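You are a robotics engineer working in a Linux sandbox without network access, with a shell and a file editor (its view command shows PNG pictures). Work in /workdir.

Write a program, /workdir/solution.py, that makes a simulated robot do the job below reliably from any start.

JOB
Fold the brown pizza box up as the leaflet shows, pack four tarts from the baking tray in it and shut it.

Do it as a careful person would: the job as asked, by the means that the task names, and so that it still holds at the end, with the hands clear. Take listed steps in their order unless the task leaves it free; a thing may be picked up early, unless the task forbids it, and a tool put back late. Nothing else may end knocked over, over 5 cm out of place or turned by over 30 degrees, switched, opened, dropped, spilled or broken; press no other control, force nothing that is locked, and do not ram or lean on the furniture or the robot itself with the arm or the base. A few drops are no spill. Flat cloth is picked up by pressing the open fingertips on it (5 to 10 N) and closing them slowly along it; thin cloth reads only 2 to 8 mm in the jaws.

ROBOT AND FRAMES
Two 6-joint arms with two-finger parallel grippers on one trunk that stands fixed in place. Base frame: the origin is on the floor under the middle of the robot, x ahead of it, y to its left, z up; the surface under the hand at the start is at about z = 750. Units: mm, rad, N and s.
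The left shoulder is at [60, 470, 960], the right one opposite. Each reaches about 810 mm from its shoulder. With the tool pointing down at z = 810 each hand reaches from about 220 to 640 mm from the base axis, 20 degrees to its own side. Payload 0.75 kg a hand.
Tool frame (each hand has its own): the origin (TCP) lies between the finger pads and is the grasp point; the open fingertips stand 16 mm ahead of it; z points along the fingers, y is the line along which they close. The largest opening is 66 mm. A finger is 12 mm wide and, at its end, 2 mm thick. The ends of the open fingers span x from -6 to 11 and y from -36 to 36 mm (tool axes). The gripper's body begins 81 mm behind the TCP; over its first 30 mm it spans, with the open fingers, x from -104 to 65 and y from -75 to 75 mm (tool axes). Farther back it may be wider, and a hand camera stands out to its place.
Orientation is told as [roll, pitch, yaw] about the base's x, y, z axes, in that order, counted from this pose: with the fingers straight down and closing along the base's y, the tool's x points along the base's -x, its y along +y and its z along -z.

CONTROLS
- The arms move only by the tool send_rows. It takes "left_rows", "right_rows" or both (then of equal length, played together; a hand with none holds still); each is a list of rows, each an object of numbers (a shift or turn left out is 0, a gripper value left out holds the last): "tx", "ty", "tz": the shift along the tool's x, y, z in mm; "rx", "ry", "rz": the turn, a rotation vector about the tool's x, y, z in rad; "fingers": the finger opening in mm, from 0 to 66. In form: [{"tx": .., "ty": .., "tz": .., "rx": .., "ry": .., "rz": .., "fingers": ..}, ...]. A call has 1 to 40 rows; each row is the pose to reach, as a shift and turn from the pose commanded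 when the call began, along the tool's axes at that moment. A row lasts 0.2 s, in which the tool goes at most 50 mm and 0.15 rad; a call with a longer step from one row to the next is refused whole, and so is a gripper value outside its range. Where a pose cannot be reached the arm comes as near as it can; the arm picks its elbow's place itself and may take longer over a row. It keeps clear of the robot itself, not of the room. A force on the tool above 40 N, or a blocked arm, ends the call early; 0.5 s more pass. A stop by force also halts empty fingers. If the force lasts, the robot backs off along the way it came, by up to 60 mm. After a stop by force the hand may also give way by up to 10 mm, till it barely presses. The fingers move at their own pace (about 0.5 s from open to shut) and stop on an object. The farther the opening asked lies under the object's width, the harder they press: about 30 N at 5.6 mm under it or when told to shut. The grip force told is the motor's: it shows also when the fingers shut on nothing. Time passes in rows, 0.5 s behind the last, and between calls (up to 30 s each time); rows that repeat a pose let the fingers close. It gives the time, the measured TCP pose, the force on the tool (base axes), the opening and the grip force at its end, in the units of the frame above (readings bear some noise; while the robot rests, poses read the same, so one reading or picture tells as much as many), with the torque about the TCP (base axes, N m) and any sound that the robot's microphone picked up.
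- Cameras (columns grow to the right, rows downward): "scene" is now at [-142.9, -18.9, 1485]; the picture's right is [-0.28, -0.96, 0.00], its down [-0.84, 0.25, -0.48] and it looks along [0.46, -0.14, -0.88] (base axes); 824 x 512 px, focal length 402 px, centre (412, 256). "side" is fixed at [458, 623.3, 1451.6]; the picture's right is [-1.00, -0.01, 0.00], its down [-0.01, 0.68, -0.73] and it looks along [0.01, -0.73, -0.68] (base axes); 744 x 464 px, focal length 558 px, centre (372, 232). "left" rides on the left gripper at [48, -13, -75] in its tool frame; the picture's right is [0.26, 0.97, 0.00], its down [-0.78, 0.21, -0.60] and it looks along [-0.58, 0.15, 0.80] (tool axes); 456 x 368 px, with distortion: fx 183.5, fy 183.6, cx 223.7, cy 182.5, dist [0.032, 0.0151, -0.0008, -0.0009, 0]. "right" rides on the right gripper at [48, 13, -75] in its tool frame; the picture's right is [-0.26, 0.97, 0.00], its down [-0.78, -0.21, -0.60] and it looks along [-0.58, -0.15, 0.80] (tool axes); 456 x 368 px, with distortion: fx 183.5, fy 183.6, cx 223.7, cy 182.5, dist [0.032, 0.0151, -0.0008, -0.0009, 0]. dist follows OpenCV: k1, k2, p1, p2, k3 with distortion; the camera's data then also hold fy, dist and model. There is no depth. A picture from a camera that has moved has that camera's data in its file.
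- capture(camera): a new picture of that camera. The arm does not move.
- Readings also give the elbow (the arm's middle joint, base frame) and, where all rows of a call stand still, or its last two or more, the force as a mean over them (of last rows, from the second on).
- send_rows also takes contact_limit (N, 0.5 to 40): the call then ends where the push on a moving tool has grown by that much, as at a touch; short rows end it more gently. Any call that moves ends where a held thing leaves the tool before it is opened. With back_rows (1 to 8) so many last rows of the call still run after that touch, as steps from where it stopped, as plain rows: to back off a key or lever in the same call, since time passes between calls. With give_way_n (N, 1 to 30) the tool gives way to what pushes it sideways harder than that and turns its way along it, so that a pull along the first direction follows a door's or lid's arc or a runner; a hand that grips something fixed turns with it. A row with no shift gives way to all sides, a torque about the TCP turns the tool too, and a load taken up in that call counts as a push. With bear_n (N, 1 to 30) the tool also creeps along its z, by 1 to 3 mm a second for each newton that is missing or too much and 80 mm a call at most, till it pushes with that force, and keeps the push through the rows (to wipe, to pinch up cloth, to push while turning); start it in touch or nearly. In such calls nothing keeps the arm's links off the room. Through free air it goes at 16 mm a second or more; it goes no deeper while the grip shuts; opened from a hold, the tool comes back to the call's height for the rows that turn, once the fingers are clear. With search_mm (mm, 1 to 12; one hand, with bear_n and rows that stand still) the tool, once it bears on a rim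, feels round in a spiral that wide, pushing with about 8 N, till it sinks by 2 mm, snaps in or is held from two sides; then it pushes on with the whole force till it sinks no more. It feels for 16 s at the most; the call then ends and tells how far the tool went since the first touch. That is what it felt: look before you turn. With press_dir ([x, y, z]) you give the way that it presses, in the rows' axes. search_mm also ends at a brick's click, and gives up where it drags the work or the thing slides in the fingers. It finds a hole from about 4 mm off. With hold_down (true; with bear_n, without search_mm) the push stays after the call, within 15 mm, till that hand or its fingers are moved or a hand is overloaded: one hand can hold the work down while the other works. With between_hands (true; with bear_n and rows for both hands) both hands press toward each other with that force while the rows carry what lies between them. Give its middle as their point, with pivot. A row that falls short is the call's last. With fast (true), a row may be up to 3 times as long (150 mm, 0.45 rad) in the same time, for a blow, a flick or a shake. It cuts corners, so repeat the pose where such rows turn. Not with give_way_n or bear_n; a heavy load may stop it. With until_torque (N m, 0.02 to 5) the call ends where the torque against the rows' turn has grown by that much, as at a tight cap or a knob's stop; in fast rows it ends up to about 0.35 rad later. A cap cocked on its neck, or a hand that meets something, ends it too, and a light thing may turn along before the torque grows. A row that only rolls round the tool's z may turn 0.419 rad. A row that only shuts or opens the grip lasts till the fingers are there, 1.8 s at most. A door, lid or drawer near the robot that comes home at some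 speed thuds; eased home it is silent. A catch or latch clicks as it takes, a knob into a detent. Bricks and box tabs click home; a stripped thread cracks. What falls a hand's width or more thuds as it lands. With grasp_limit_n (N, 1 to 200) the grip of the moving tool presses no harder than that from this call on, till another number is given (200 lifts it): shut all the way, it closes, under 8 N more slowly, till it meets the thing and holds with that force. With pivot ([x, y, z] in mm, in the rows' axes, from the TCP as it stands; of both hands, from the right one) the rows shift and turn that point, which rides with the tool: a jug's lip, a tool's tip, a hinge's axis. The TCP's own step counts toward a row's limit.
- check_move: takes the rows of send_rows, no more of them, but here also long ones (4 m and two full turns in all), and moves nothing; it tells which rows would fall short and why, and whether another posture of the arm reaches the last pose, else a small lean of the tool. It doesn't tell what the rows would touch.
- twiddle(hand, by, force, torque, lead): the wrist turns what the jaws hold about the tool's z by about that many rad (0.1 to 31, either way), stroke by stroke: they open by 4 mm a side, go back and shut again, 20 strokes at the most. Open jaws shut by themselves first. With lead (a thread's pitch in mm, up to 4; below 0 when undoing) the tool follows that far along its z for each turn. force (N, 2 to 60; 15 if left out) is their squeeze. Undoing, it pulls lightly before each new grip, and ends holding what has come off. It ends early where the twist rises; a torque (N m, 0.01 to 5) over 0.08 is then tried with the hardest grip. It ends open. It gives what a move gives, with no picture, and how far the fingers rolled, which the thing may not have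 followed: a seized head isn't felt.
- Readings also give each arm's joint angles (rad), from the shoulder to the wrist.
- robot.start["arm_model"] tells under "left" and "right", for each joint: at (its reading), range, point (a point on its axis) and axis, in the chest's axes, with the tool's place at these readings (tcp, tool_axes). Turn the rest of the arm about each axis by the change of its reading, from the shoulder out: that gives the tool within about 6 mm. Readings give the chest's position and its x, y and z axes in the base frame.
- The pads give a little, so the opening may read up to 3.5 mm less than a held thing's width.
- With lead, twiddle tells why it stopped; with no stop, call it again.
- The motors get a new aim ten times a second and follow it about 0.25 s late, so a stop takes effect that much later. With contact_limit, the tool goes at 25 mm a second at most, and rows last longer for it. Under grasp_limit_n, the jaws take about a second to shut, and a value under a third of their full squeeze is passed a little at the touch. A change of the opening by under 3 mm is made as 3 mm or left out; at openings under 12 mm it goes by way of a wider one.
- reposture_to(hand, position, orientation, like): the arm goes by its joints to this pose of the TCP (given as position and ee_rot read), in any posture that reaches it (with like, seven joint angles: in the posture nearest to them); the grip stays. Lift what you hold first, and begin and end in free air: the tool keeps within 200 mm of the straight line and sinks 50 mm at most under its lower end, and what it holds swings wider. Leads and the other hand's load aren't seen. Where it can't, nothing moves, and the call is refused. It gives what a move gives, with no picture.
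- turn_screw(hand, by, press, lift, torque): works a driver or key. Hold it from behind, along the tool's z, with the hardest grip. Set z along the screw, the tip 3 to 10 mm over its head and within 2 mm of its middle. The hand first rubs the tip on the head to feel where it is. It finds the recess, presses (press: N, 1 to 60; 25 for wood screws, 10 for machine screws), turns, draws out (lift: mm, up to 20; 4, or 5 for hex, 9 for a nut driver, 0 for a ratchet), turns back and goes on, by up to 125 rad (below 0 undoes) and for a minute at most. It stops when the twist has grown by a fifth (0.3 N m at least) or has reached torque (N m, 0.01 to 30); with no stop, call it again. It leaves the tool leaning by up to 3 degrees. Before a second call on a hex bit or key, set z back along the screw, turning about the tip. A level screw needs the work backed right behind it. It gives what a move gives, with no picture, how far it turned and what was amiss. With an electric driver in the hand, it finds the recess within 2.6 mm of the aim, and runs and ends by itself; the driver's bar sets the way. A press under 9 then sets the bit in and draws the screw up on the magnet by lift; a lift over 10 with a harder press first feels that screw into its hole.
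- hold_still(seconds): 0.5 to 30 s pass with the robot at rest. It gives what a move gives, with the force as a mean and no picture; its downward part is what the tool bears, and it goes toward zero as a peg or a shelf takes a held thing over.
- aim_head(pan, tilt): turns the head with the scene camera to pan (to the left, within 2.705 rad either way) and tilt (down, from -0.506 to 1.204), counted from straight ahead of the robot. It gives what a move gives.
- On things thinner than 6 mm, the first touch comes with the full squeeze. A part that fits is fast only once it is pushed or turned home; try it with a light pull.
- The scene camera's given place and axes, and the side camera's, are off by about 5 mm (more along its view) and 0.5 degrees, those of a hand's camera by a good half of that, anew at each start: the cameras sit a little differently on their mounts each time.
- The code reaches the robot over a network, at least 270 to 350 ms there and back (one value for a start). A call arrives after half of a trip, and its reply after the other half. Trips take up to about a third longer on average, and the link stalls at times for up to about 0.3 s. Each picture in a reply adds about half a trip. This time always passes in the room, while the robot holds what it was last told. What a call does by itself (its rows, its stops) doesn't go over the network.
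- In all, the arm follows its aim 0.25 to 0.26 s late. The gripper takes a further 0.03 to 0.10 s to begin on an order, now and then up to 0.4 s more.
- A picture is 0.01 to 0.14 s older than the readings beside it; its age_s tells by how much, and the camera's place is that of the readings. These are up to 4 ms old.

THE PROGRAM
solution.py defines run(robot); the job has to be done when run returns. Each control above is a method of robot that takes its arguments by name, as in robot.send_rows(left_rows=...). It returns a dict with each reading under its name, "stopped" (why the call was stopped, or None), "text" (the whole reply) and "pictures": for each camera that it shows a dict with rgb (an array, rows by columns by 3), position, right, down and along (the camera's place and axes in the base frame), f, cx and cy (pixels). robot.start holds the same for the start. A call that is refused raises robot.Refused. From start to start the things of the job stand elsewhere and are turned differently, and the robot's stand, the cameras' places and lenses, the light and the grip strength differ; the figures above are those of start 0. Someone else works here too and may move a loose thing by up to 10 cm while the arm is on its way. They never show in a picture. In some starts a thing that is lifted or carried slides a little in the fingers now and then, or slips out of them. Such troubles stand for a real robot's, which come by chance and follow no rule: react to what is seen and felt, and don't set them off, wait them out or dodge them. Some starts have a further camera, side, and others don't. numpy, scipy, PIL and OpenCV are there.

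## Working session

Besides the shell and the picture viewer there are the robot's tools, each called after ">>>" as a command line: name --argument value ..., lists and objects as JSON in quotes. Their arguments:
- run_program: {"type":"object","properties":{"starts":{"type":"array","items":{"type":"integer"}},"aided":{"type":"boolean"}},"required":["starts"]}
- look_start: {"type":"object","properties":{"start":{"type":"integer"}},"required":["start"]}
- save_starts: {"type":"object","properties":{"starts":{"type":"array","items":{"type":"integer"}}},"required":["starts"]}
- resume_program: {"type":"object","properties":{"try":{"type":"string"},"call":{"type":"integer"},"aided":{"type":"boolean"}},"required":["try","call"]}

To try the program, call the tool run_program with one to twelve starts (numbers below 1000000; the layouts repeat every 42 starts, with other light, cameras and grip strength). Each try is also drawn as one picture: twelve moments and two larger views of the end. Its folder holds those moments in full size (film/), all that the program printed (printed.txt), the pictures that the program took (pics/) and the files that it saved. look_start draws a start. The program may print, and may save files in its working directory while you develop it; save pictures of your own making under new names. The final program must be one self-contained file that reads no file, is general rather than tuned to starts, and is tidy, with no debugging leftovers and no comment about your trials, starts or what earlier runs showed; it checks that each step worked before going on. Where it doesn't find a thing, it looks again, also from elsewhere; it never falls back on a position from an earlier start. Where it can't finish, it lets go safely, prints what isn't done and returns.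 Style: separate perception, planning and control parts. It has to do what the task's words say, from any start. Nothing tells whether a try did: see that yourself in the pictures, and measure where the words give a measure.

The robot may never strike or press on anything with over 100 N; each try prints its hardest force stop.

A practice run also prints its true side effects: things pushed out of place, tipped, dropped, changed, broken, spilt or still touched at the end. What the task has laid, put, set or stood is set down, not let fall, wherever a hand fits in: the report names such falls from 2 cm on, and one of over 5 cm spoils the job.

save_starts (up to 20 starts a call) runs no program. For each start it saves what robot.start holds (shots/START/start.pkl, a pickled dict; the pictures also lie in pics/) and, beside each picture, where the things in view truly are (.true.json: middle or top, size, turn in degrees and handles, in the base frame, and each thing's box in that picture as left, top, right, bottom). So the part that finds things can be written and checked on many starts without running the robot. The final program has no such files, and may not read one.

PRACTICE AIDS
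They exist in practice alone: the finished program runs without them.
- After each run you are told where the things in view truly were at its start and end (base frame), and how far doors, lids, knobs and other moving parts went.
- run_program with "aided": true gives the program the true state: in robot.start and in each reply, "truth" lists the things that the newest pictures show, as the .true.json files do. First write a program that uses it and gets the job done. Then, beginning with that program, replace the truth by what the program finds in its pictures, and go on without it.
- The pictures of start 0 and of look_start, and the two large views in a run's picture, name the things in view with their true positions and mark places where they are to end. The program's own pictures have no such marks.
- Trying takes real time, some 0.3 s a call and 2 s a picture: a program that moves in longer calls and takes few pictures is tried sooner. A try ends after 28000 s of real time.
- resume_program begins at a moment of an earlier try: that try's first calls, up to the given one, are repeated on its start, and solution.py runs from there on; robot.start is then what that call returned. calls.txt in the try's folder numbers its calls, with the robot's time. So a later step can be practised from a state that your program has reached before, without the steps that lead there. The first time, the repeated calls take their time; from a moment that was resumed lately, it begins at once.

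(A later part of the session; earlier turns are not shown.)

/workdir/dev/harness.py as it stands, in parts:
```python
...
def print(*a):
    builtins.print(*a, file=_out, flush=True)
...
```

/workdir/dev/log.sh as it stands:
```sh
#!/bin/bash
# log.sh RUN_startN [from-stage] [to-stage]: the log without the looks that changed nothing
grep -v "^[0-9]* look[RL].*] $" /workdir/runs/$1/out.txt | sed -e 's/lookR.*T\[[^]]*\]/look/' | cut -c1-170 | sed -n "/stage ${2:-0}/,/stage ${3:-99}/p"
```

```bash
cd /workdir; for s in 0 1 6 10; do echo "--- $s"; grep -E "stage|TROUBLE|STOP|FAIL|GAVE|DONE|Error|real" runs/065_start$s/out.txt | cut -c1-170; done
```

```text
--- 0
== stage 0 finding the box call 0 t0
== stage 1 folding the sides call 14 t30
   STOP 59 stopped in row 1 (right hand): the held thing left the tool; the comma [0.1, -1.3, 5.4]
   STOP 88 stopped in row 1 (right hand): the held thing left the tool; the comma [-2.0, -1.0, 6.1]
== stage 2 folding the ears call 253 t584
== stage 3 creasing the front wall call 287 t699
   STOP 359 stopped in row 1 (right hand): the held thing left the tool; the comma [-1.3, -0.7, 5.6]
== stage 4 rolling the front wall over call 442 t1065
   STOP 481 stopped in row 3 (left hand): the held thing left the tool; the comman [0.3, 0.2, -0.1]
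   STOP 490 stopped in row 5 (left hand): the held thing left the tool; the comman [1.5, 2.1, -0.1]
491 TROUBLE it found no way there; nothing moved _answer:53 < call:67 < call:1944 < command_absolutely:1089 < lock_wall:1561 < roll_front:1845
   STOP 493 stopped in row 5 (right hand): the held thing left the tool; the comma [0.6, -1.9, 0.3]
   STOP 536 stopped in row 2 (left hand): the held thing left the tool; the comman [-1.0, -0.5, -0.5]
537 TROUBLE it found no way there; nothing moved _answer:53 < call:67 < call:1944 < command_absolutely:1089 < lock_wall:1556 < roll_front:1845
   STOP 576 stopped in row 7 (left hand): the held thing left the tool; the comman [1.2, -0.7, 0.2]
== stage 5 raising the back wall call 614 t1358
== stage 6 folding the lid call 624 t1388
== stage 7 packing the tarts call 692 t1589
== stage 8 shutting the box call 812 t1816
853 TROUBLE the box is not where it was expected look:1321 < look:1963 < hover:1331 < overview:1339 < shut_lid:1769 < shut:1886 < shut_box:1888
GAVE UP
real 1332 s
--- 1
== stage 0 finding the box call 0 t0
== stage 1 folding the sides call 14 t29
   STOP 47 stopped in row 4 (right hand): the force on the tool passed its limit  [-1.8, -2.0, 7.6]
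48 TROUBLE the right arm was stopped in row 4 (right hand): the force on the tool passed its limit at 40 N (the readings are from after the stop); the commanded  pinch:14
286 TROUBLE the far side does not stay up crease:1494 < fold_sides:1822
== stage 2 folding the ears call 334 t717
== stage 3 creasing the front wall call 366 t820
   STOP 434 stopped in row 12 (right hand): the held thing left the tool; the comm [-0.7, 0.0, 5.7]
493 TROUBLE the box is not where it was expected look:1321 < look:1963 < hover:1331 < crease:1484 < crease_front:1836
GAVE UP
real 700 s
--- 6
== stage 0 finding the box call 0 t0
== stage 1 folding the sides call 14 t30
   STOP 51 stopped in row 12 (right hand): the force on the tool passed its limit [1.5, 1.6, 5.0]
52 TROUBLE the right arm was stopped in row 12 (right hand): the force on the tool passed its limit at 40 N (the readings are from after the stop); the commanded prise:14
== stage 2 folding the ears call 292 t628
== stage 3 creasing the front wall call 332 t752
   STOP 427 stopped in row 18 (right hand): the held thing left the tool; the comm [-0.7, 0.6, 1.1]
== stage 4 rolling the front wall over call 499 t1138
   STOP 534 stopped in row 1 (left hand): the held thing left the tool; the comman [-1.0, -1.0, 7.2]
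   STOP 543 stopped in row 5 (left hand): the held thing left the tool; the comman [1.7, 1.8, 0.6]
543 TROUBLE it found no way there; nothing moved _answer:53 < call:67 < call:1944 < command_absolutely:1089 < lock_wall:1561 < roll_front:1845
== stage 5 raising the back wall call 618 t1337
== stage 6 folding the lid call 628 t1367
== stage 7 packing the tarts call 697 t1561
== stage 8 shutting the box call 778 t1705
820 TROUBLE the box is not where it was expected look:1321 < look:1963 < shut_lid:1781 < shut:1886 < shut_box:1888
GAVE UP
real 1263 s
--- 10
== stage 0 finding the box call 0 t0
== stage 1 folding the sides call 14 t30
288 TROUBLE the far side does not stay up crease:1494 < fold_sides:1822
   STOP 308 stopped in row 16 (right hand): the held thing left the tool; the comm [1.7, 0.5, 0.5]
== stage 2 folding the ears call 327 t713
== stage 3 creasing the front wall call 373 t844
574 TROUBLE the inner wall does not stay up crease:1494 < crease_front:1836
585 TROUBLE the box is not where it was expected look:1321 < look:1963 < hover:1331 < crease:1484 < crease_front:1836
GAVE UP
real 807 s
```

```bash
cd /workdir && cat > dev/strokes.py <<'EOF'
"""strokes.py RUN_start stage: one line per stroke."""
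import sys, re
lines = open(f'/workdir/runs/{sys.argv[1]}/out.txt').read().split('== stage ')
for part in lines:
    if part[:1] in sys.argv[2:]:
        out = ''
        for l in part.split('\n'):
            l = re.sub(r'^\d+ ', '', l.strip())
            if l.startswith('nip'): out += ' | nip' + re.search(r' (w\d+ g\d+)', l).group(0)
            elif l.startswith(('swept', 'lifted')): out += ' ' + l.replace(' /', '/')
            elif l.startswith('peek') and ('swept' in out or 'lifted' in out): out += ' >' + ' '.join(x for x in l.split(']')[-1].split() if not x.endswith(('=0', '=-0')) and 'e=' not in x)
            elif l.startswith('look') and out and ('swept' in out or 'lifted' in out): print(out, '=>', ' '.join(x for x in l.split(']')[-1].split() if 'e=' not in x)); out = ''
            elif 'TROUBLE' in l or 'STOP' in l: print('   ', l[:110])
EOF
python3 dev/strokes.py 065_start1 1; echo; python3 dev/strokes.py 065_start10 1
```

```text
 | nip w59 g10 lifted in [-3 3]/11 out [35 22] w42 g0 F [-1 1 24] >ns=10 => ns=9(10)
    STOP 47 stopped in row 4 (right hand): the force on the tool passed its limit  [-1.8, -2.0, 7.6]
    TROUBLE the right arm was stopped in row 4 (right hand): the force on the tool passed its limit at 40 N (the r
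 | nip w57 g8 swept 64 in [0 4]/10 out [30 35] w44 g17 F [-4 5 22] >ns=57 >ns=27 => ns=14(27)
 | nip w55 g3 swept 68 in [-2 3]/9 out [27 32] w41 g0 F [-2 4 19] >ns=81 => ns=43(40)
 swept 156 in [-22 3]/25 out [-10 13] w16 g6 F [-2 3 23] >ns=137 => ns=81(82)
 swept 156 in [-46 3]/51 out [-18 19] w32 g4 F [-1 1 20] >ns=142 => ns=88(85)
 | nip w60 g10 lifted in [-13 3]/12 out [26 22] w44 g0 F [-1 2 18] >fs=3 ns=85 => 
 | nip w59 g11 lifted in [-7 3]/11 out [32 23] w44 g0 F [-2 7 12] >fs=3 front=1 ns=84 => 
 | nip w60 g10 lifted in [-11 3]/12 out [28 22] w43 g0 F [-3 4 15] >fs=4 front=1 ns=84 => 
 | nip w59 g10 lifted in [-9 3]/12 out [33 24] w47 g5 F [-4 7 12] >fs=30 ns=84 => fs=10(11)
 | nip w62 g10 swept 69 in [-13 3]/15 out [17 34] w44 g0 F [0 -1 15] > => 
 | nip w60 g10 swept 68 in [-12 4]/13 out [19 34] w43 g0 F [0 1 15] > => 
 | nip w61 g10 swept 68 in [-11 4]/14 out [20 35] w44 g0 F [-0 0 16] > => 
 | nip w60 g9 swept 68 in [-12 4]/13 out [19 34] w43 g0 F [-1 -0 15] > => 
 | nip w60 g9 swept 67 in [-10 4]/13 out [21 35] w44 g0 F [-0 0 14] > => 
 | nip w60 g10 swept 69 in [-12 3]/14 out [18 34] w43 g0 F [-0 1 16] > => 
 | nip w60 g10 swept 68 in [-11 3]/13 out [19 34] w43 g0 F [-1 0 16] > => 
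 | nip w60 g10 swept 71 in [-12 4]/14 out [19 35] w44 g0 F [-1 3 15] >fs=62 => fs=22(31)
    TROUBLE the far side does not stay up crease:1494 < fold_sides:1822
 | nip w57 g8 swept 88 in [-13 4]/15 out [12 30] w36 g2 F [-1 4 14] >fs=90 => fs=48(47)
 swept 156 in [-26 4]/27 out [-14 13] w15 g4 F [1 2 10] >fs=133 => fs=80(78)
 swept 156 in [-48 3]/50 out [-21 19] w31 g4 F [-0 2 10] >fs=137 => fs=84(82)

 | nip w58 g11 lifted in [-5 3]/10 out [32 21] w41 g0 F [1 -1 20] >ns=9 => ns=8(9)
 | nip w58 g10 swept 65 in [-4 4]/11 out [28 37] w46 g3 F [-1 6 23] >ns=53 => ns=29(25)
 | nip w57 g8 swept 90 in [-9 4]/16 out [19 33] w40 g9 F [-2 7 24] >ns=69 => ns=38(35)
 | nip w56 g6 swept 156 in [-11 4]/20 out [-5 9] w8 g0 F [-1 4 26] >ns=121 => ns=74(70)
 swept 156 in [-41 3]/45 out [-18 18] w27 g5 F [-1 5 25] >ns=144 => ns=89(86)
 | nip w61 g10 lifted in [-11 3]/13 out [28 22] w44 g0 F [-3 5 12] >ns=84 => 
 | nip w61 g10 lifted in [-12 3]/13 out [28 22] w44 g0 F [-4 5 12] >ns=84 => 
 | nip w61 g10 lifted in [-11 3]/13 out [29 23] w45 g0 F [-2 3 13] >ns=84 => 
 | nip w60 g11 lifted in [-11 3]/12 out [28 22] w43 g0 F [-4 6 13] >fs=1 ns=84 => 
 | nip w59 g10 lifted in [-8 3]/11 out [30 22] w42 g0 F [-3 4 14] >fs=1 ns=84 => 
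 | nip w59 g10 lifted in [-7 3]/11 out [30 22] w42 g0 F [-2 5 12] >fs=3 ns=84 => 
 | nip w61 g10 lifted in [-10 3]/13 out [29 22] w44 g0 F [-3 6 11] >fs=3 ns=84 => 
 | nip w61 g10 lifted in [-9 3]/13 out [30 22] w43 g0 F [-1 6 11] >fs=4 ns=84 => 
 | nip w60 g9 lifted in [-12 3]/12 out [32 24] w48 g7 F [-2 6 12] >fs=32 ns=84 => fs=9(12)
 | nip w62 g10 swept 70 in [-11 4]/16 out [20 36] w44 g0 F [1 0 15] >fs=18 => fs=14(18)
 | nip w57 g9 swept 71 in [-6 4]/11 out [24 35] w43 g3 F [-1 4 14] >fs=65 => fs=31(32)
 | nip w58 g9 swept 156 in [-16 6]/20 out [12 31] w38 g11 F [1 5 19] >fs=68 => fs=47(37)
    TROUBLE the far side does not stay up crease:1494 < fold_sides:1822
    STOP 308 stopped in row 16 (right hand): the held thing left the tool; the comm [1.7, 0.5, 0.5]
 swept 156 in [-26 4]/25 out [-16 12] w13 g0 F [-1 3 5] >fs=108 => fs=68(66)
 swept 156 in [-39 5]/41 out [-18 19] w25 g5 F [0 1 11] >fs=138 => fs=84(82)
```

```bash
cd /workdir && grep -E "nip|regrip|lifted|peek" runs/065_start10/out.txt | sed -n '1,5p;18,62p' | sed -e 's/front=[-0-9]* inner=[-0-9]* //; s/top=[-0-9]*//' | cut -c1-100
```

```text
24 nip -2.1 in [-10 2] /12 out [48 -0] w58 g11 F [-1 1 28]
26 regrip in [-10 2] /10 out [47 6] w57 g17 F [-1 2 28]
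27 peek [417 -247 18] fs=-0 ns=8 
28 lifted in [-5 3] /10 out [32 21] w41 g0 F [1 -1 20]
29 peek [418 -247 18] fs=-0 ns=9 
110 nip -2.1 in [-13 2] /12 out [48 0] w61 g10 F [-1 0 22]
112 regrip in [-13 3] /13 out [47 7] w60 g16 F [-3 6 17]
113 peek [423 -285 2] fs=9 nbe=-10 nfe=-10 ns=84 
114 lifted in [-12 3] /13 out [28 22] w44 g0 F [-4 5 12]
115 peek [421 -286 2] fs=0 nbe=-10 nfe=-10 ns=84 
127 nip -2.4 in [-14 2] /12 out [48 -1] w61 g10 F [1 -1 23]
129 regrip in [-13 3] /13 out [47 7] w61 g17 F [-1 4 18]
130 peek [419 -287 2] fs=9 nbe=-10 nfe=-10 ns=84 
131 lifted in [-11 3] /13 out [29 23] w45 g0 F [-2 3 13]
132 peek [418 -287 3] fs=0 nbe=-10 nfe=-10 ns=84 
144 nip -2.4 in [-13 2] /12 out [47 -0] w60 g11 F [-0 1 19]
146 regrip in [-12 2] /12 out [47 7] w60 g16 F [-3 6 16]
147 peek [415 -288 3] fs=9 nbe=-10 nfe=-10 ns=84 
148 lifted in [-11 3] /12 out [28 22] w43 g0 F [-4 6 13]
149 peek [413 -289 3] fs=1 nbe=-10 nfe=-10 ns=84 
166 nip -3.0 in [-11 2] /12 out [48 -1] w59 g10 F [-1 0 19]
168 regrip in [-10 2] /11 out [47 7] w58 g16 F [-2 2 21]
169 peek [410 -289 3] fs=10 nbe=-10 nfe=-10 ns=84 
170 lifted in [-8 3] /11 out [30 22] w42 g0 F [-3 4 14]
171 peek [409 -290 3] fs=1 nbe=-10 nfe=-10 ns=84 
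188 nip -3.3 in [-11 3] /12 out [48 -1] w59 g10 F [-1 -0 22]
190 regrip in [-10 2] /11 out [48 7] w58 g16 F [1 -3 22]
191 peek [407 -291 3] fs=11 nbe=-10 nfe=-10 ns=84 
192 lifted in [-7 3] /11 out [30 22] w42 g0 F [-2 5 12]
193 peek [406 -291 4] fs=3 nbe=-10 nfe=-10 ns=84 
205 nip -2.4 in [-14 2] /12 out [47 -0] w61 g10 F [-0 1 20]
207 regrip in [-13 2] /13 out [47 7] w60 g16 F [-1 4 17]
208 peek [404 -291 4] fs=12 nbe=-10 nfe=-10 ns=84 
209 lifted in [-10 3] /13 out [29 22] w44 g0 F [-3 6 11]
210 peek [396 -293 4] fs=3 nbe=-10 nfe=-10 ns=84 
222 nip -2.4 in [-13 2] /12 out [47 -0] w61 g10 F [1 0 23]
224 regrip in [-12 3] /13 out [48 7] w60 g17 F [-0 2 18]
225 peek [393 -294 4] fs=12 nbe=-10 nfe=-10 ns=84 
226 lifted in [-9 3] /13 out [30 22] w43 g0 F [-1 6 11]
227 peek [384 -296 5] fs=4 nbe=-10 nfe=-10 ns=84 
239 nip -2.4 in [-13 2] /12 out [47 -0] w60 g9 F [-1 0 21]
241 regrip in [-13 3] /12 out [47 7] w60 g16 F [-2 5 17]
242 peek [381 -296 5] fs=13 nbe=-10 nfe=-10 ns=84 
243 lifted in [-12 3] /12 out [32 24] w48 g7 F [-2 6 12]
244 peek [371 -299 5] fs=32 nbe=-10 nfe=-10 ns=84 
259 nip in [-15 2] /12 out [47 1] w62 g10 F [1 -3 16]
261 peek [412 -287 0] fs=18 nbe=-10 nfe=-10
270 nip in [-12 2] /13 out [45 1] w57 g9 F [1 -4 18]
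272 peek [402 -291 0] fs=65 nbe=-10 nfe=-10
281 nip in [-20 2] /19 out [39 1] w58 g9 F [0 -5 22]
```

```bash
cd /workdir && grep -B6 -A1 "^52 TROUBLE" runs/065_start6/out.txt | cut -c1-250; sed -n '1462,1470p' runs/065_start6/solution.py; grep -B5 "^48 TROUBLE" runs/065_start1/out.txt | cut -c1-250;  python3 dev/strokes.py 065_start0 1 3; echo; python3 dev/strokes.py 065_start10 3
```

```text
36 lookR 147/21 s0 [419 -314 -14] z0 T[418 -313 -14] 
38 lookR 94/1 s0 [420 -311 -14] z-0 T[418 -313 -14] 
47 nip -2.4 in [-11 3] /12 out [48 0] w59 g9 F [-3 1 28]
49 regrip in [-11 3] /11 out [47 7] w58 g16 F [-3 2 28]
50 peek [417 -313 -14] fs=0 front=0 inner=-0 ns=10 top=0
   STOP 51 stopped in row 12 (right hand): the force on the tool passed its limit [1.5, 1.6, 5.0]
52 TROUBLE the right arm was stopped in row 12 (right hand): the force on the tool passed its limit at 40 N (the readings are from after the stop); the commanded prise:1446 < crease:1488 < fold_sides:1820
53 peek [420 -313 -14] 
    arm.work(plan.fold(roll, goal), bear_n=PRESS)
    bench.tips(plan, 'swept %.0f' % plan.reached); bench.peek()  #D
    if plan.reached >= goal:
        arm.wait(6)
    arm.work(plan.release(arm.reading('width')))


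def crease(bench, name, station):
    """Folds a flap that lies on the table till it rests at its angle, or nearly so after two full sweeps."""
41 lookR 114/3 s0 [425 -194 -11] z-0 T[422 -190 -11] 
44 nip in [-10 2] /12 out [48 2] w57 g8 F [3 -2 18]
45 swept 64 in [0 4] /10 out [30 35] w44 g17 F [-4 5 22]
46 peek [423 -191 -11] ns=57
   STOP 47 stopped in row 4 (right hand): the force on the tool passed its limit  [-1.8, -2.0, 7.6]
48 TROUBLE the right arm was stopped in row 4 (right hand): the force on the tool passed its limit at 40 N (the readings are from after the stop); the commanded  pinch:1466 < crease:1490 < fold_sides:1820
 | nip w58 g9 lifted in [-4 3]/10 out [32 22] w41 g0 F [2 -1 20] >ns=7 => ns=6(7)
 | nip w57 g8 lifted in [-2 3]/10 out [38 24] w45 g5 F [-3 4 24] >front=1 ns=34 => ns=11(13)
    STOP 59 stopped in row 1 (right hand): the held thing left the tool; the comma [0.1, -1.3, 5.4]
 | nip w58 g10 swept 68 in [-4 4]/11 out [28 37] w46 g3 F [-4 6 15] >ns=59 => ns=31(30)
 | nip w57 g9 swept 100 in [-15 5]/18 out [8 29] w34 g3 F [-2 2 12] >ns=104 => ns=56(53)
    STOP 88 stopped in row 1 (right hand): the held thing left the tool; the comma [-2.0, -1.0, 6.1]
 swept 156 in [-28 4]/33 out [-13 15] w19 g6 F [-2 1 22] >ns=138 => ns=83(82)
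 | nip w60 g8 lifted in [-9 4]/12 out [31 23] w44 g0 F [-3 7 12] >ns=82 => 
 | nip w61 g9 lifted in [-10 4]/13 out [30 24] w45 g0 F [-3 7 13] >ns=82 => 
 | nip w58 g8 lifted in [-5 4]/10 out [34 23] w44 g0 F [-3 6 11] >fs=1 ns=82 => 
 | nip w59 g8 lifted in [-8 4]/11 out [32 24] w45 g0 F [-2 4 14] >fs=2 ns=82 => 
 | nip w58 g9 lifted in [-8 4]/10 out [30 22] w42 g0 F [-1 5 10] >fs=8 ns=81 => fs=4(8)
 | nip w59 g8 lifted in [-8 4]/12 out [33 25] w46 g3 F [-2 5 13] >fs=38 ns=81 => fs=10(15)
 | nip w58 g9 swept 70 in [-9 5]/12 out [21 35] w43 g3 F [-0 1 15] >fs=62 => fs=29(30)
 | nip w58 g9 swept 97 in [-16 5]/18 out [9 31] w36 g7 F [-1 6 14] >fs=80 => fs=50(42)
 swept 156 in [-26 4]/26 out [-14 13] w15 g5 F [0 2 10] >fs=134 => fs=81(79)
 swept 156 in [-48 5]/50 out [-23 20] w30 g4 F [1 1 13] >fs=138 => fs=84(82)
 | nip w58 g9 lifted in [-6 3]/10 out [37 24] w48 g12 F [2 5 14] >fs=83 inner=21 ns=82 top=10 => 
 | nip w58 g8 lifted in [-3 3]/10 out [38 23] w46 g10 F [5 6 14] >fs=83 inner=27 ns=82 top=8 => inner=6(?)
 | nip w60 g9 swept 63 in [-6 3]/12 out [26 36] w46 g1 F [-2 -1 20] >inner=44 top=11 => top=7(?) inner=10(?)
 | nip w60 g9 swept 76 in [-10 4]/14 out [21 35] w44 g0 F [-5 -4 20] >inner=56 => inner=16(?)
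    STOP 359 stopped in row 1 (right hand): the held thing left the tool; the comma [-1.3, -0.7, 5.6]
 | nip w58 g9 swept 84 in [-8 4]/15 out [20 32] w39 g4 F [0 1 16] >inner=70 => top=13(?) inner=22(?)
 | nip w55 g5 swept 176 in [-11 8]/17 out [-4 12] w8 g10 F [-5 1 19] >inner=136 => top=19(?) inner=61(?)
 swept 176 in [-48 2]/49 out [-29 7] w20 g0 F [-1 1 11] >inner=155 => top=34(?) inner=72(?)
 | nip w60 g9 lifted in [-2 4]/6 out [44 26] w51 g15 F [4 4 15] >fs=79 front=28 inner=100 ns=82 top=15 => 
 | nip w62 g8 lifted in [-5 3]/10 out [42 26] w52 g7 F [5 6 16] >fs=79 front=38 inner=92 ns=82 top=9 => front=8(?)
 | nip w59 g8 swept 70 in [-4 4]/8 out [30 39] w50 g11 F [1 2 20] >front=60 inner=92 top=10 => front=27(?)

 | nip w59 g10 lifted in [-4 4]/10 out [34 22] w42 g0 F [6 4 13] >fs=82 ns=85 => 
 | nip w60 g10 lifted in [-6 4]/12 out [38 25] w49 g8 F [3 4 16] >fs=82 inner=16 ns=85 top=13 => inner=5(?)
 | nip w59 g10 lifted in [-4 4]/10 out [39 25] w48 g10 F [6 6 15] >fs=82 inner=21 ns=84 top=11 => top=2(?)
 | nip w59 g10 lifted in [-6 4]/11 out [37 25] w48 g7 F [5 5 14] >fs=82 inner=25 ns=84 top=11 => 
 | nip w60 g10 lifted in [-7 3]/12 out [37 24] w48 g5 F [4 6 13] >fs=82 inner=27 ns=84 top=10 => 
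 | nip w61 g10 swept 65 in [-7 4]/13 out [26 38] w47 g2 F [0 1 17] >inner=48 top=12 => top=8(?) inner=11(?)
 | nip w57 g10 swept 76 in [-5 5]/12 out [23 34] w40 g0 F [1 2 18] >inner=65 => inner=18(?)
 | nip w56 g5 swept 90 in [-14 4]/15 out [11 29] w36 g0 F [1 -0 16] >inner=94 => inner=33(?)
 swept 176 in [-26 8]/26 out [-12 13] w15 g15 F [-5 -3 24] >inner=149 => top=26(?) inner=68(?)
 swept 176 in [-60 4]/54 out [-14 12] w46 g14 F [-1 3 12] >front=10 inner=102 top=4 => top=21(?) inner=67(?)
 swept 176 in [-59 5]/54 out [-12 13] w47 g12 F [-0 3 12] >front=18 inner=102 top=5 => top=21(?) inner=63(?)
 swept 176 in [-55 5]/54 out [-10 14] w46 g14 F [-0 4 15] >front=27 inner=90 ns=79 top=3 => top=20(?) inner=63(?)
    TROUBLE the inner wall does not stay up crease:1494 < crease_front:1836
    TROUBLE the box is not where it was expected look:1321 < look:1963 < hover:1331 < crease:1484 < crease_front:1
```

```bash
cd /workdir && dev/log.sh 065_start6 4 7 | cut -c1-140
```

```text
== stage 4 rolling the front wall over call 499 t1138
503 look top=29(8) inner=73(92)
509 lookL 207/3 s4 [351 -244 -4] z-0 T[367 -242 0] top=29(8) inner=74(92)
511 lookL 228/28 s2 [359 -241 -2] z-0 T[367 -242 0] top=28(8) inner=75(92)
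513 lookL 203/5 s1 [361 -241 -1] z-0 T[367 -242 0] top=27(8) inner=76(92)
515 lookL 263/9 s1 [362 -242 0] z0 T[367 -242 0] top=27(8) inner=76(92)
517 look top=26(8) inner=76(92)
523 lookL 221/17 s1 [363 -243 0] z-1 T[367 -242 0] top=26(8) inner=76(92)
525 raised tip [-58 66 53] err [0 0 -0] F [-3 10 1] w66 g0
526 peek [367 -242 0] ffe=89 front=88 inner=92 nfe=89 top=8
528 turning tip [-59 77 34] err [-1 -1 2] F [2 -6 6] w38 g3
528 turned tip [-59 77 34] err [-1 -1 2] F [2 -6 6] w38 g3
529 peek [367 -243 1] ffe=89 front=88 inner=108 nfe=89 top=8
530 turning tip [-59 79 25] err [-1 -1 2] F [4 -9 9] w33 g6
530 turned tip [-59 79 25] err [-1 -1 2] F [4 -9 9] w33 g6
531 peek [367 -243 1] ffe=90 front=90 inner=119 nfe=90 top=18
532 hooked tip [-59 81 23] err [-1 0 -1] F [-0 -4 9] w26 g6
533 peek [367 -243 1] ffe=90 front=90 inner=123 nfe=90 top=24
   STOP 534 stopped in row 1 (left hand): the held thing left the tool; the comman [-1.0, -1.0, 7.2]
537 unpinned tip [-59 82 22] err [-1 1 -2] F [2 -4 13] w22 g22
538 peek [366 -236 0] ffe=90 front=90 inner=126 nfe=90 top=32
541 astride tip [49 82 19] err [-7 4 -11] F [3 3 -2] w36 g0
542 peek [364 -236 0] ffe=90 front=90 inner=127 nfe=90 top=32
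   STOP 543 stopped in row 5 (left hand): the held thing left the tool; the comman [1.7, 1.8, 0.6]
543 TROUBLE it found no way there; nothing moved _answer:53 < call:67 < call:1944 < command_absolutely:1089 < lock_wall:1561 < roll_front:18
544 peek [359 -238 -2] front=91 inner=124 top=49
553 scan 0.82 [381 -233 -4] T[374 -240 -3]
555 look front=56(?) top=38(?) inner=79(91)
559 lookL 230/7 s0 [371 -241 -3] z-0 T[374 -240 -3] top=39(25) inner=79(91)
561 lookL 244/11 s1 [370 -239 -3] z-0 T[374 -240 -3] top=36(25) inner=81(91)
563 lookL 202/3 s0 [371 -240 -3] z-0 T[374 -240 -3] top=35(25) inner=82(91)
565 lookL 260/13 s1 [371 -240 -2] z0 T[374 -240 -3] top=34(25) inner=82(91)
567 look top=34(25) inner=83(91)
571 lookL 214/22 s1 [372 -240 -2] z-1 T[374 -240 -3] top=33(25) inner=83(91)
574 raised tip [-57 66 56] err [1 -0 2] F [-3 9 -0] w66 g1
575 peek [374 -240 -3] ffe=89 front=88 inner=88 nfe=89 top=24
577 turning tip [-58 81 22] err [-0 2 -6] F [2 -3 3] w36 g1
581 turned tip [-60 79 28] err [-2 0 -0] F [3 -5 -1] w36 g0
582 peek [375 -242 -2] ffe=89 front=86 inner=102 nfe=89 top=29
583 turning tip [-61 82 23] err [-3 2 -1] F [-0 -2 -0] w33 g1
587 turned tip [-57 79 28] err [1 -2 4] F [-2 2 2] w31 g1
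588 peek [375 -242 -2] ffe=89 front=88 inner=106 nfe=89 top=29
589 hooked tip [-57 81 26] err [1 1 2] F [-2 3 3] w25 g1
590 peek [375 -242 -2] ffe=90 front=89 inner=118 nfe=90 top=30
591 unpinned tip [-57 81 26] err [1 1 2] F [-2 3 3] w25 g1
592 peek [374 -242 -2] ffe=90 front=89 inner=117 nfe=90 top=30
595 astride tip [47 81 17] err [-9 3 -13] F [5 3 -1] w37 g0
596 peek [376 -239 -1] ffe=90 front=90 inner=119 nfe=90 top=32
597 squeezed tip [48 87 19] err [-7 -1 -9] F [-0 -1 -0] w12 g13
598 peek [376 -240 -3] ffe=90 front=91 inner=124 nfe=90 top=51
600 pinched tip [46 92 19] err [-10 4 -9] F [0 1 0] w9 g8
601 peek [373 -238 -3] ffe=90 front=91 inner=120 nfe=90 top=59
607 ridge 6 tip [-56 75 46] err [-1 -0 -3] F [2 -2 5] w0 g26
608 ridge 10 tip [-56 75 46] err [-1 0 -3] F [3 -4 8] w0 g25
609 ridge 14 tip [-56 76 46] err [-1 1 -3] F [3 -6 15] w0 g25
610 ridge 18 tip [-56 76 46] err [-1 1 -3] F [2 -4 21] w0 g26
611 ridge 22 tip [-56 76 46] err [-1 1 -3] F [4 -9 28] w0 g26
612 ridge 26 tip [-56 78 45] err [-1 3 -4] F [2 -4 33] w0 g26
   TEXT 613 heard: click, click
613 ridge 30 tip [-57 79 44] err [-2 4 -5] F [1 -4 37] w0 g25
== stage 5 raising the back wall call 618 t1337
622 tipped tip [46 -140 182] err [1 -3 4] F [-6 -2 16] w10 g20
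623 peek [364 -355 -4] back=89
628 look back=38(34) lid=-5(-1)
== stage 6 folding the lid call 628 t1367
630 lookL 215/2 s0 [366 -235 -4] z-0 T[368 -237 -4] front=89(53) top=82(38) inner=98(80)
632 lookL 228/3 s1 [365 -235 -4] z-0 T[368 -237 -4] front=90(53) top=82(38) inner=98(80)
634 held tip [-86 31 35] err [1 -2 5] F [-3 3 2] w2 g33
636 look front=89(53) top=82(38) inner=98(80)
639 look front=89(52) top=82(38) inner=98(80)
641 bent tip [0 -31 165] err [0 -1 1] F [-2 -1 1] w2 g16
642 peek [369 -237 -4] front=52 inner=80 lid=80 top=38
646 look front=89(52) top=82(38) inner=98(80) back=46(41) lid=40(44)
649 look front=89(52) top=82(38) inner=98(80)
652 twisted tip [69 -113 177] err [0 -0 -0] F [5 2 1] w2 g20
653 peek [369 -238 -4] fw=118 flap=0 front=52 inner=80 lid=44 top=38
658 look front=89(52) top=82(38) inner=98(80) fw=71(?)
661 look front=89(51) top=82(38) inner=98(80)
664 twisted tip [59 -127 179] err [1 -3 1] F [3 1 0] w2 g21
665 peek [369 -237 -3] fw=150 flap=-11 front=51 inner=80 lid=46 top=38
670 look front=89(51) top=82(38) inner=98(80) fw=89(?)
673 look front=89(51) top=82(38) inner=98(80)
676 twisted tip [-59 -136 177] err [-1 -1 -1] F [-3 -2 -0] w2 g21
677 peek [369 -239 -4] fw=88 flap=-12 front=51 inner=80 lid=44 nw=150 top=38
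682 look front=89(51) top=82(38) inner=98(80) nw=90(?)
685 look front=89(51) top=82(38) inner=98(80)
688 twisted tip [-0 -166 197] err [-0 2 -1] F [-3 -1 -0] w2 g21
689 peek [370 -239 -4] fw=88 flap=96 front=51 inner=80 lid=36 nw=88 top=38
694 look front=89(51) top=82(38) inner=98(80) flap=51(55)
== stage 7 packing the tarts call 697 t1561
```

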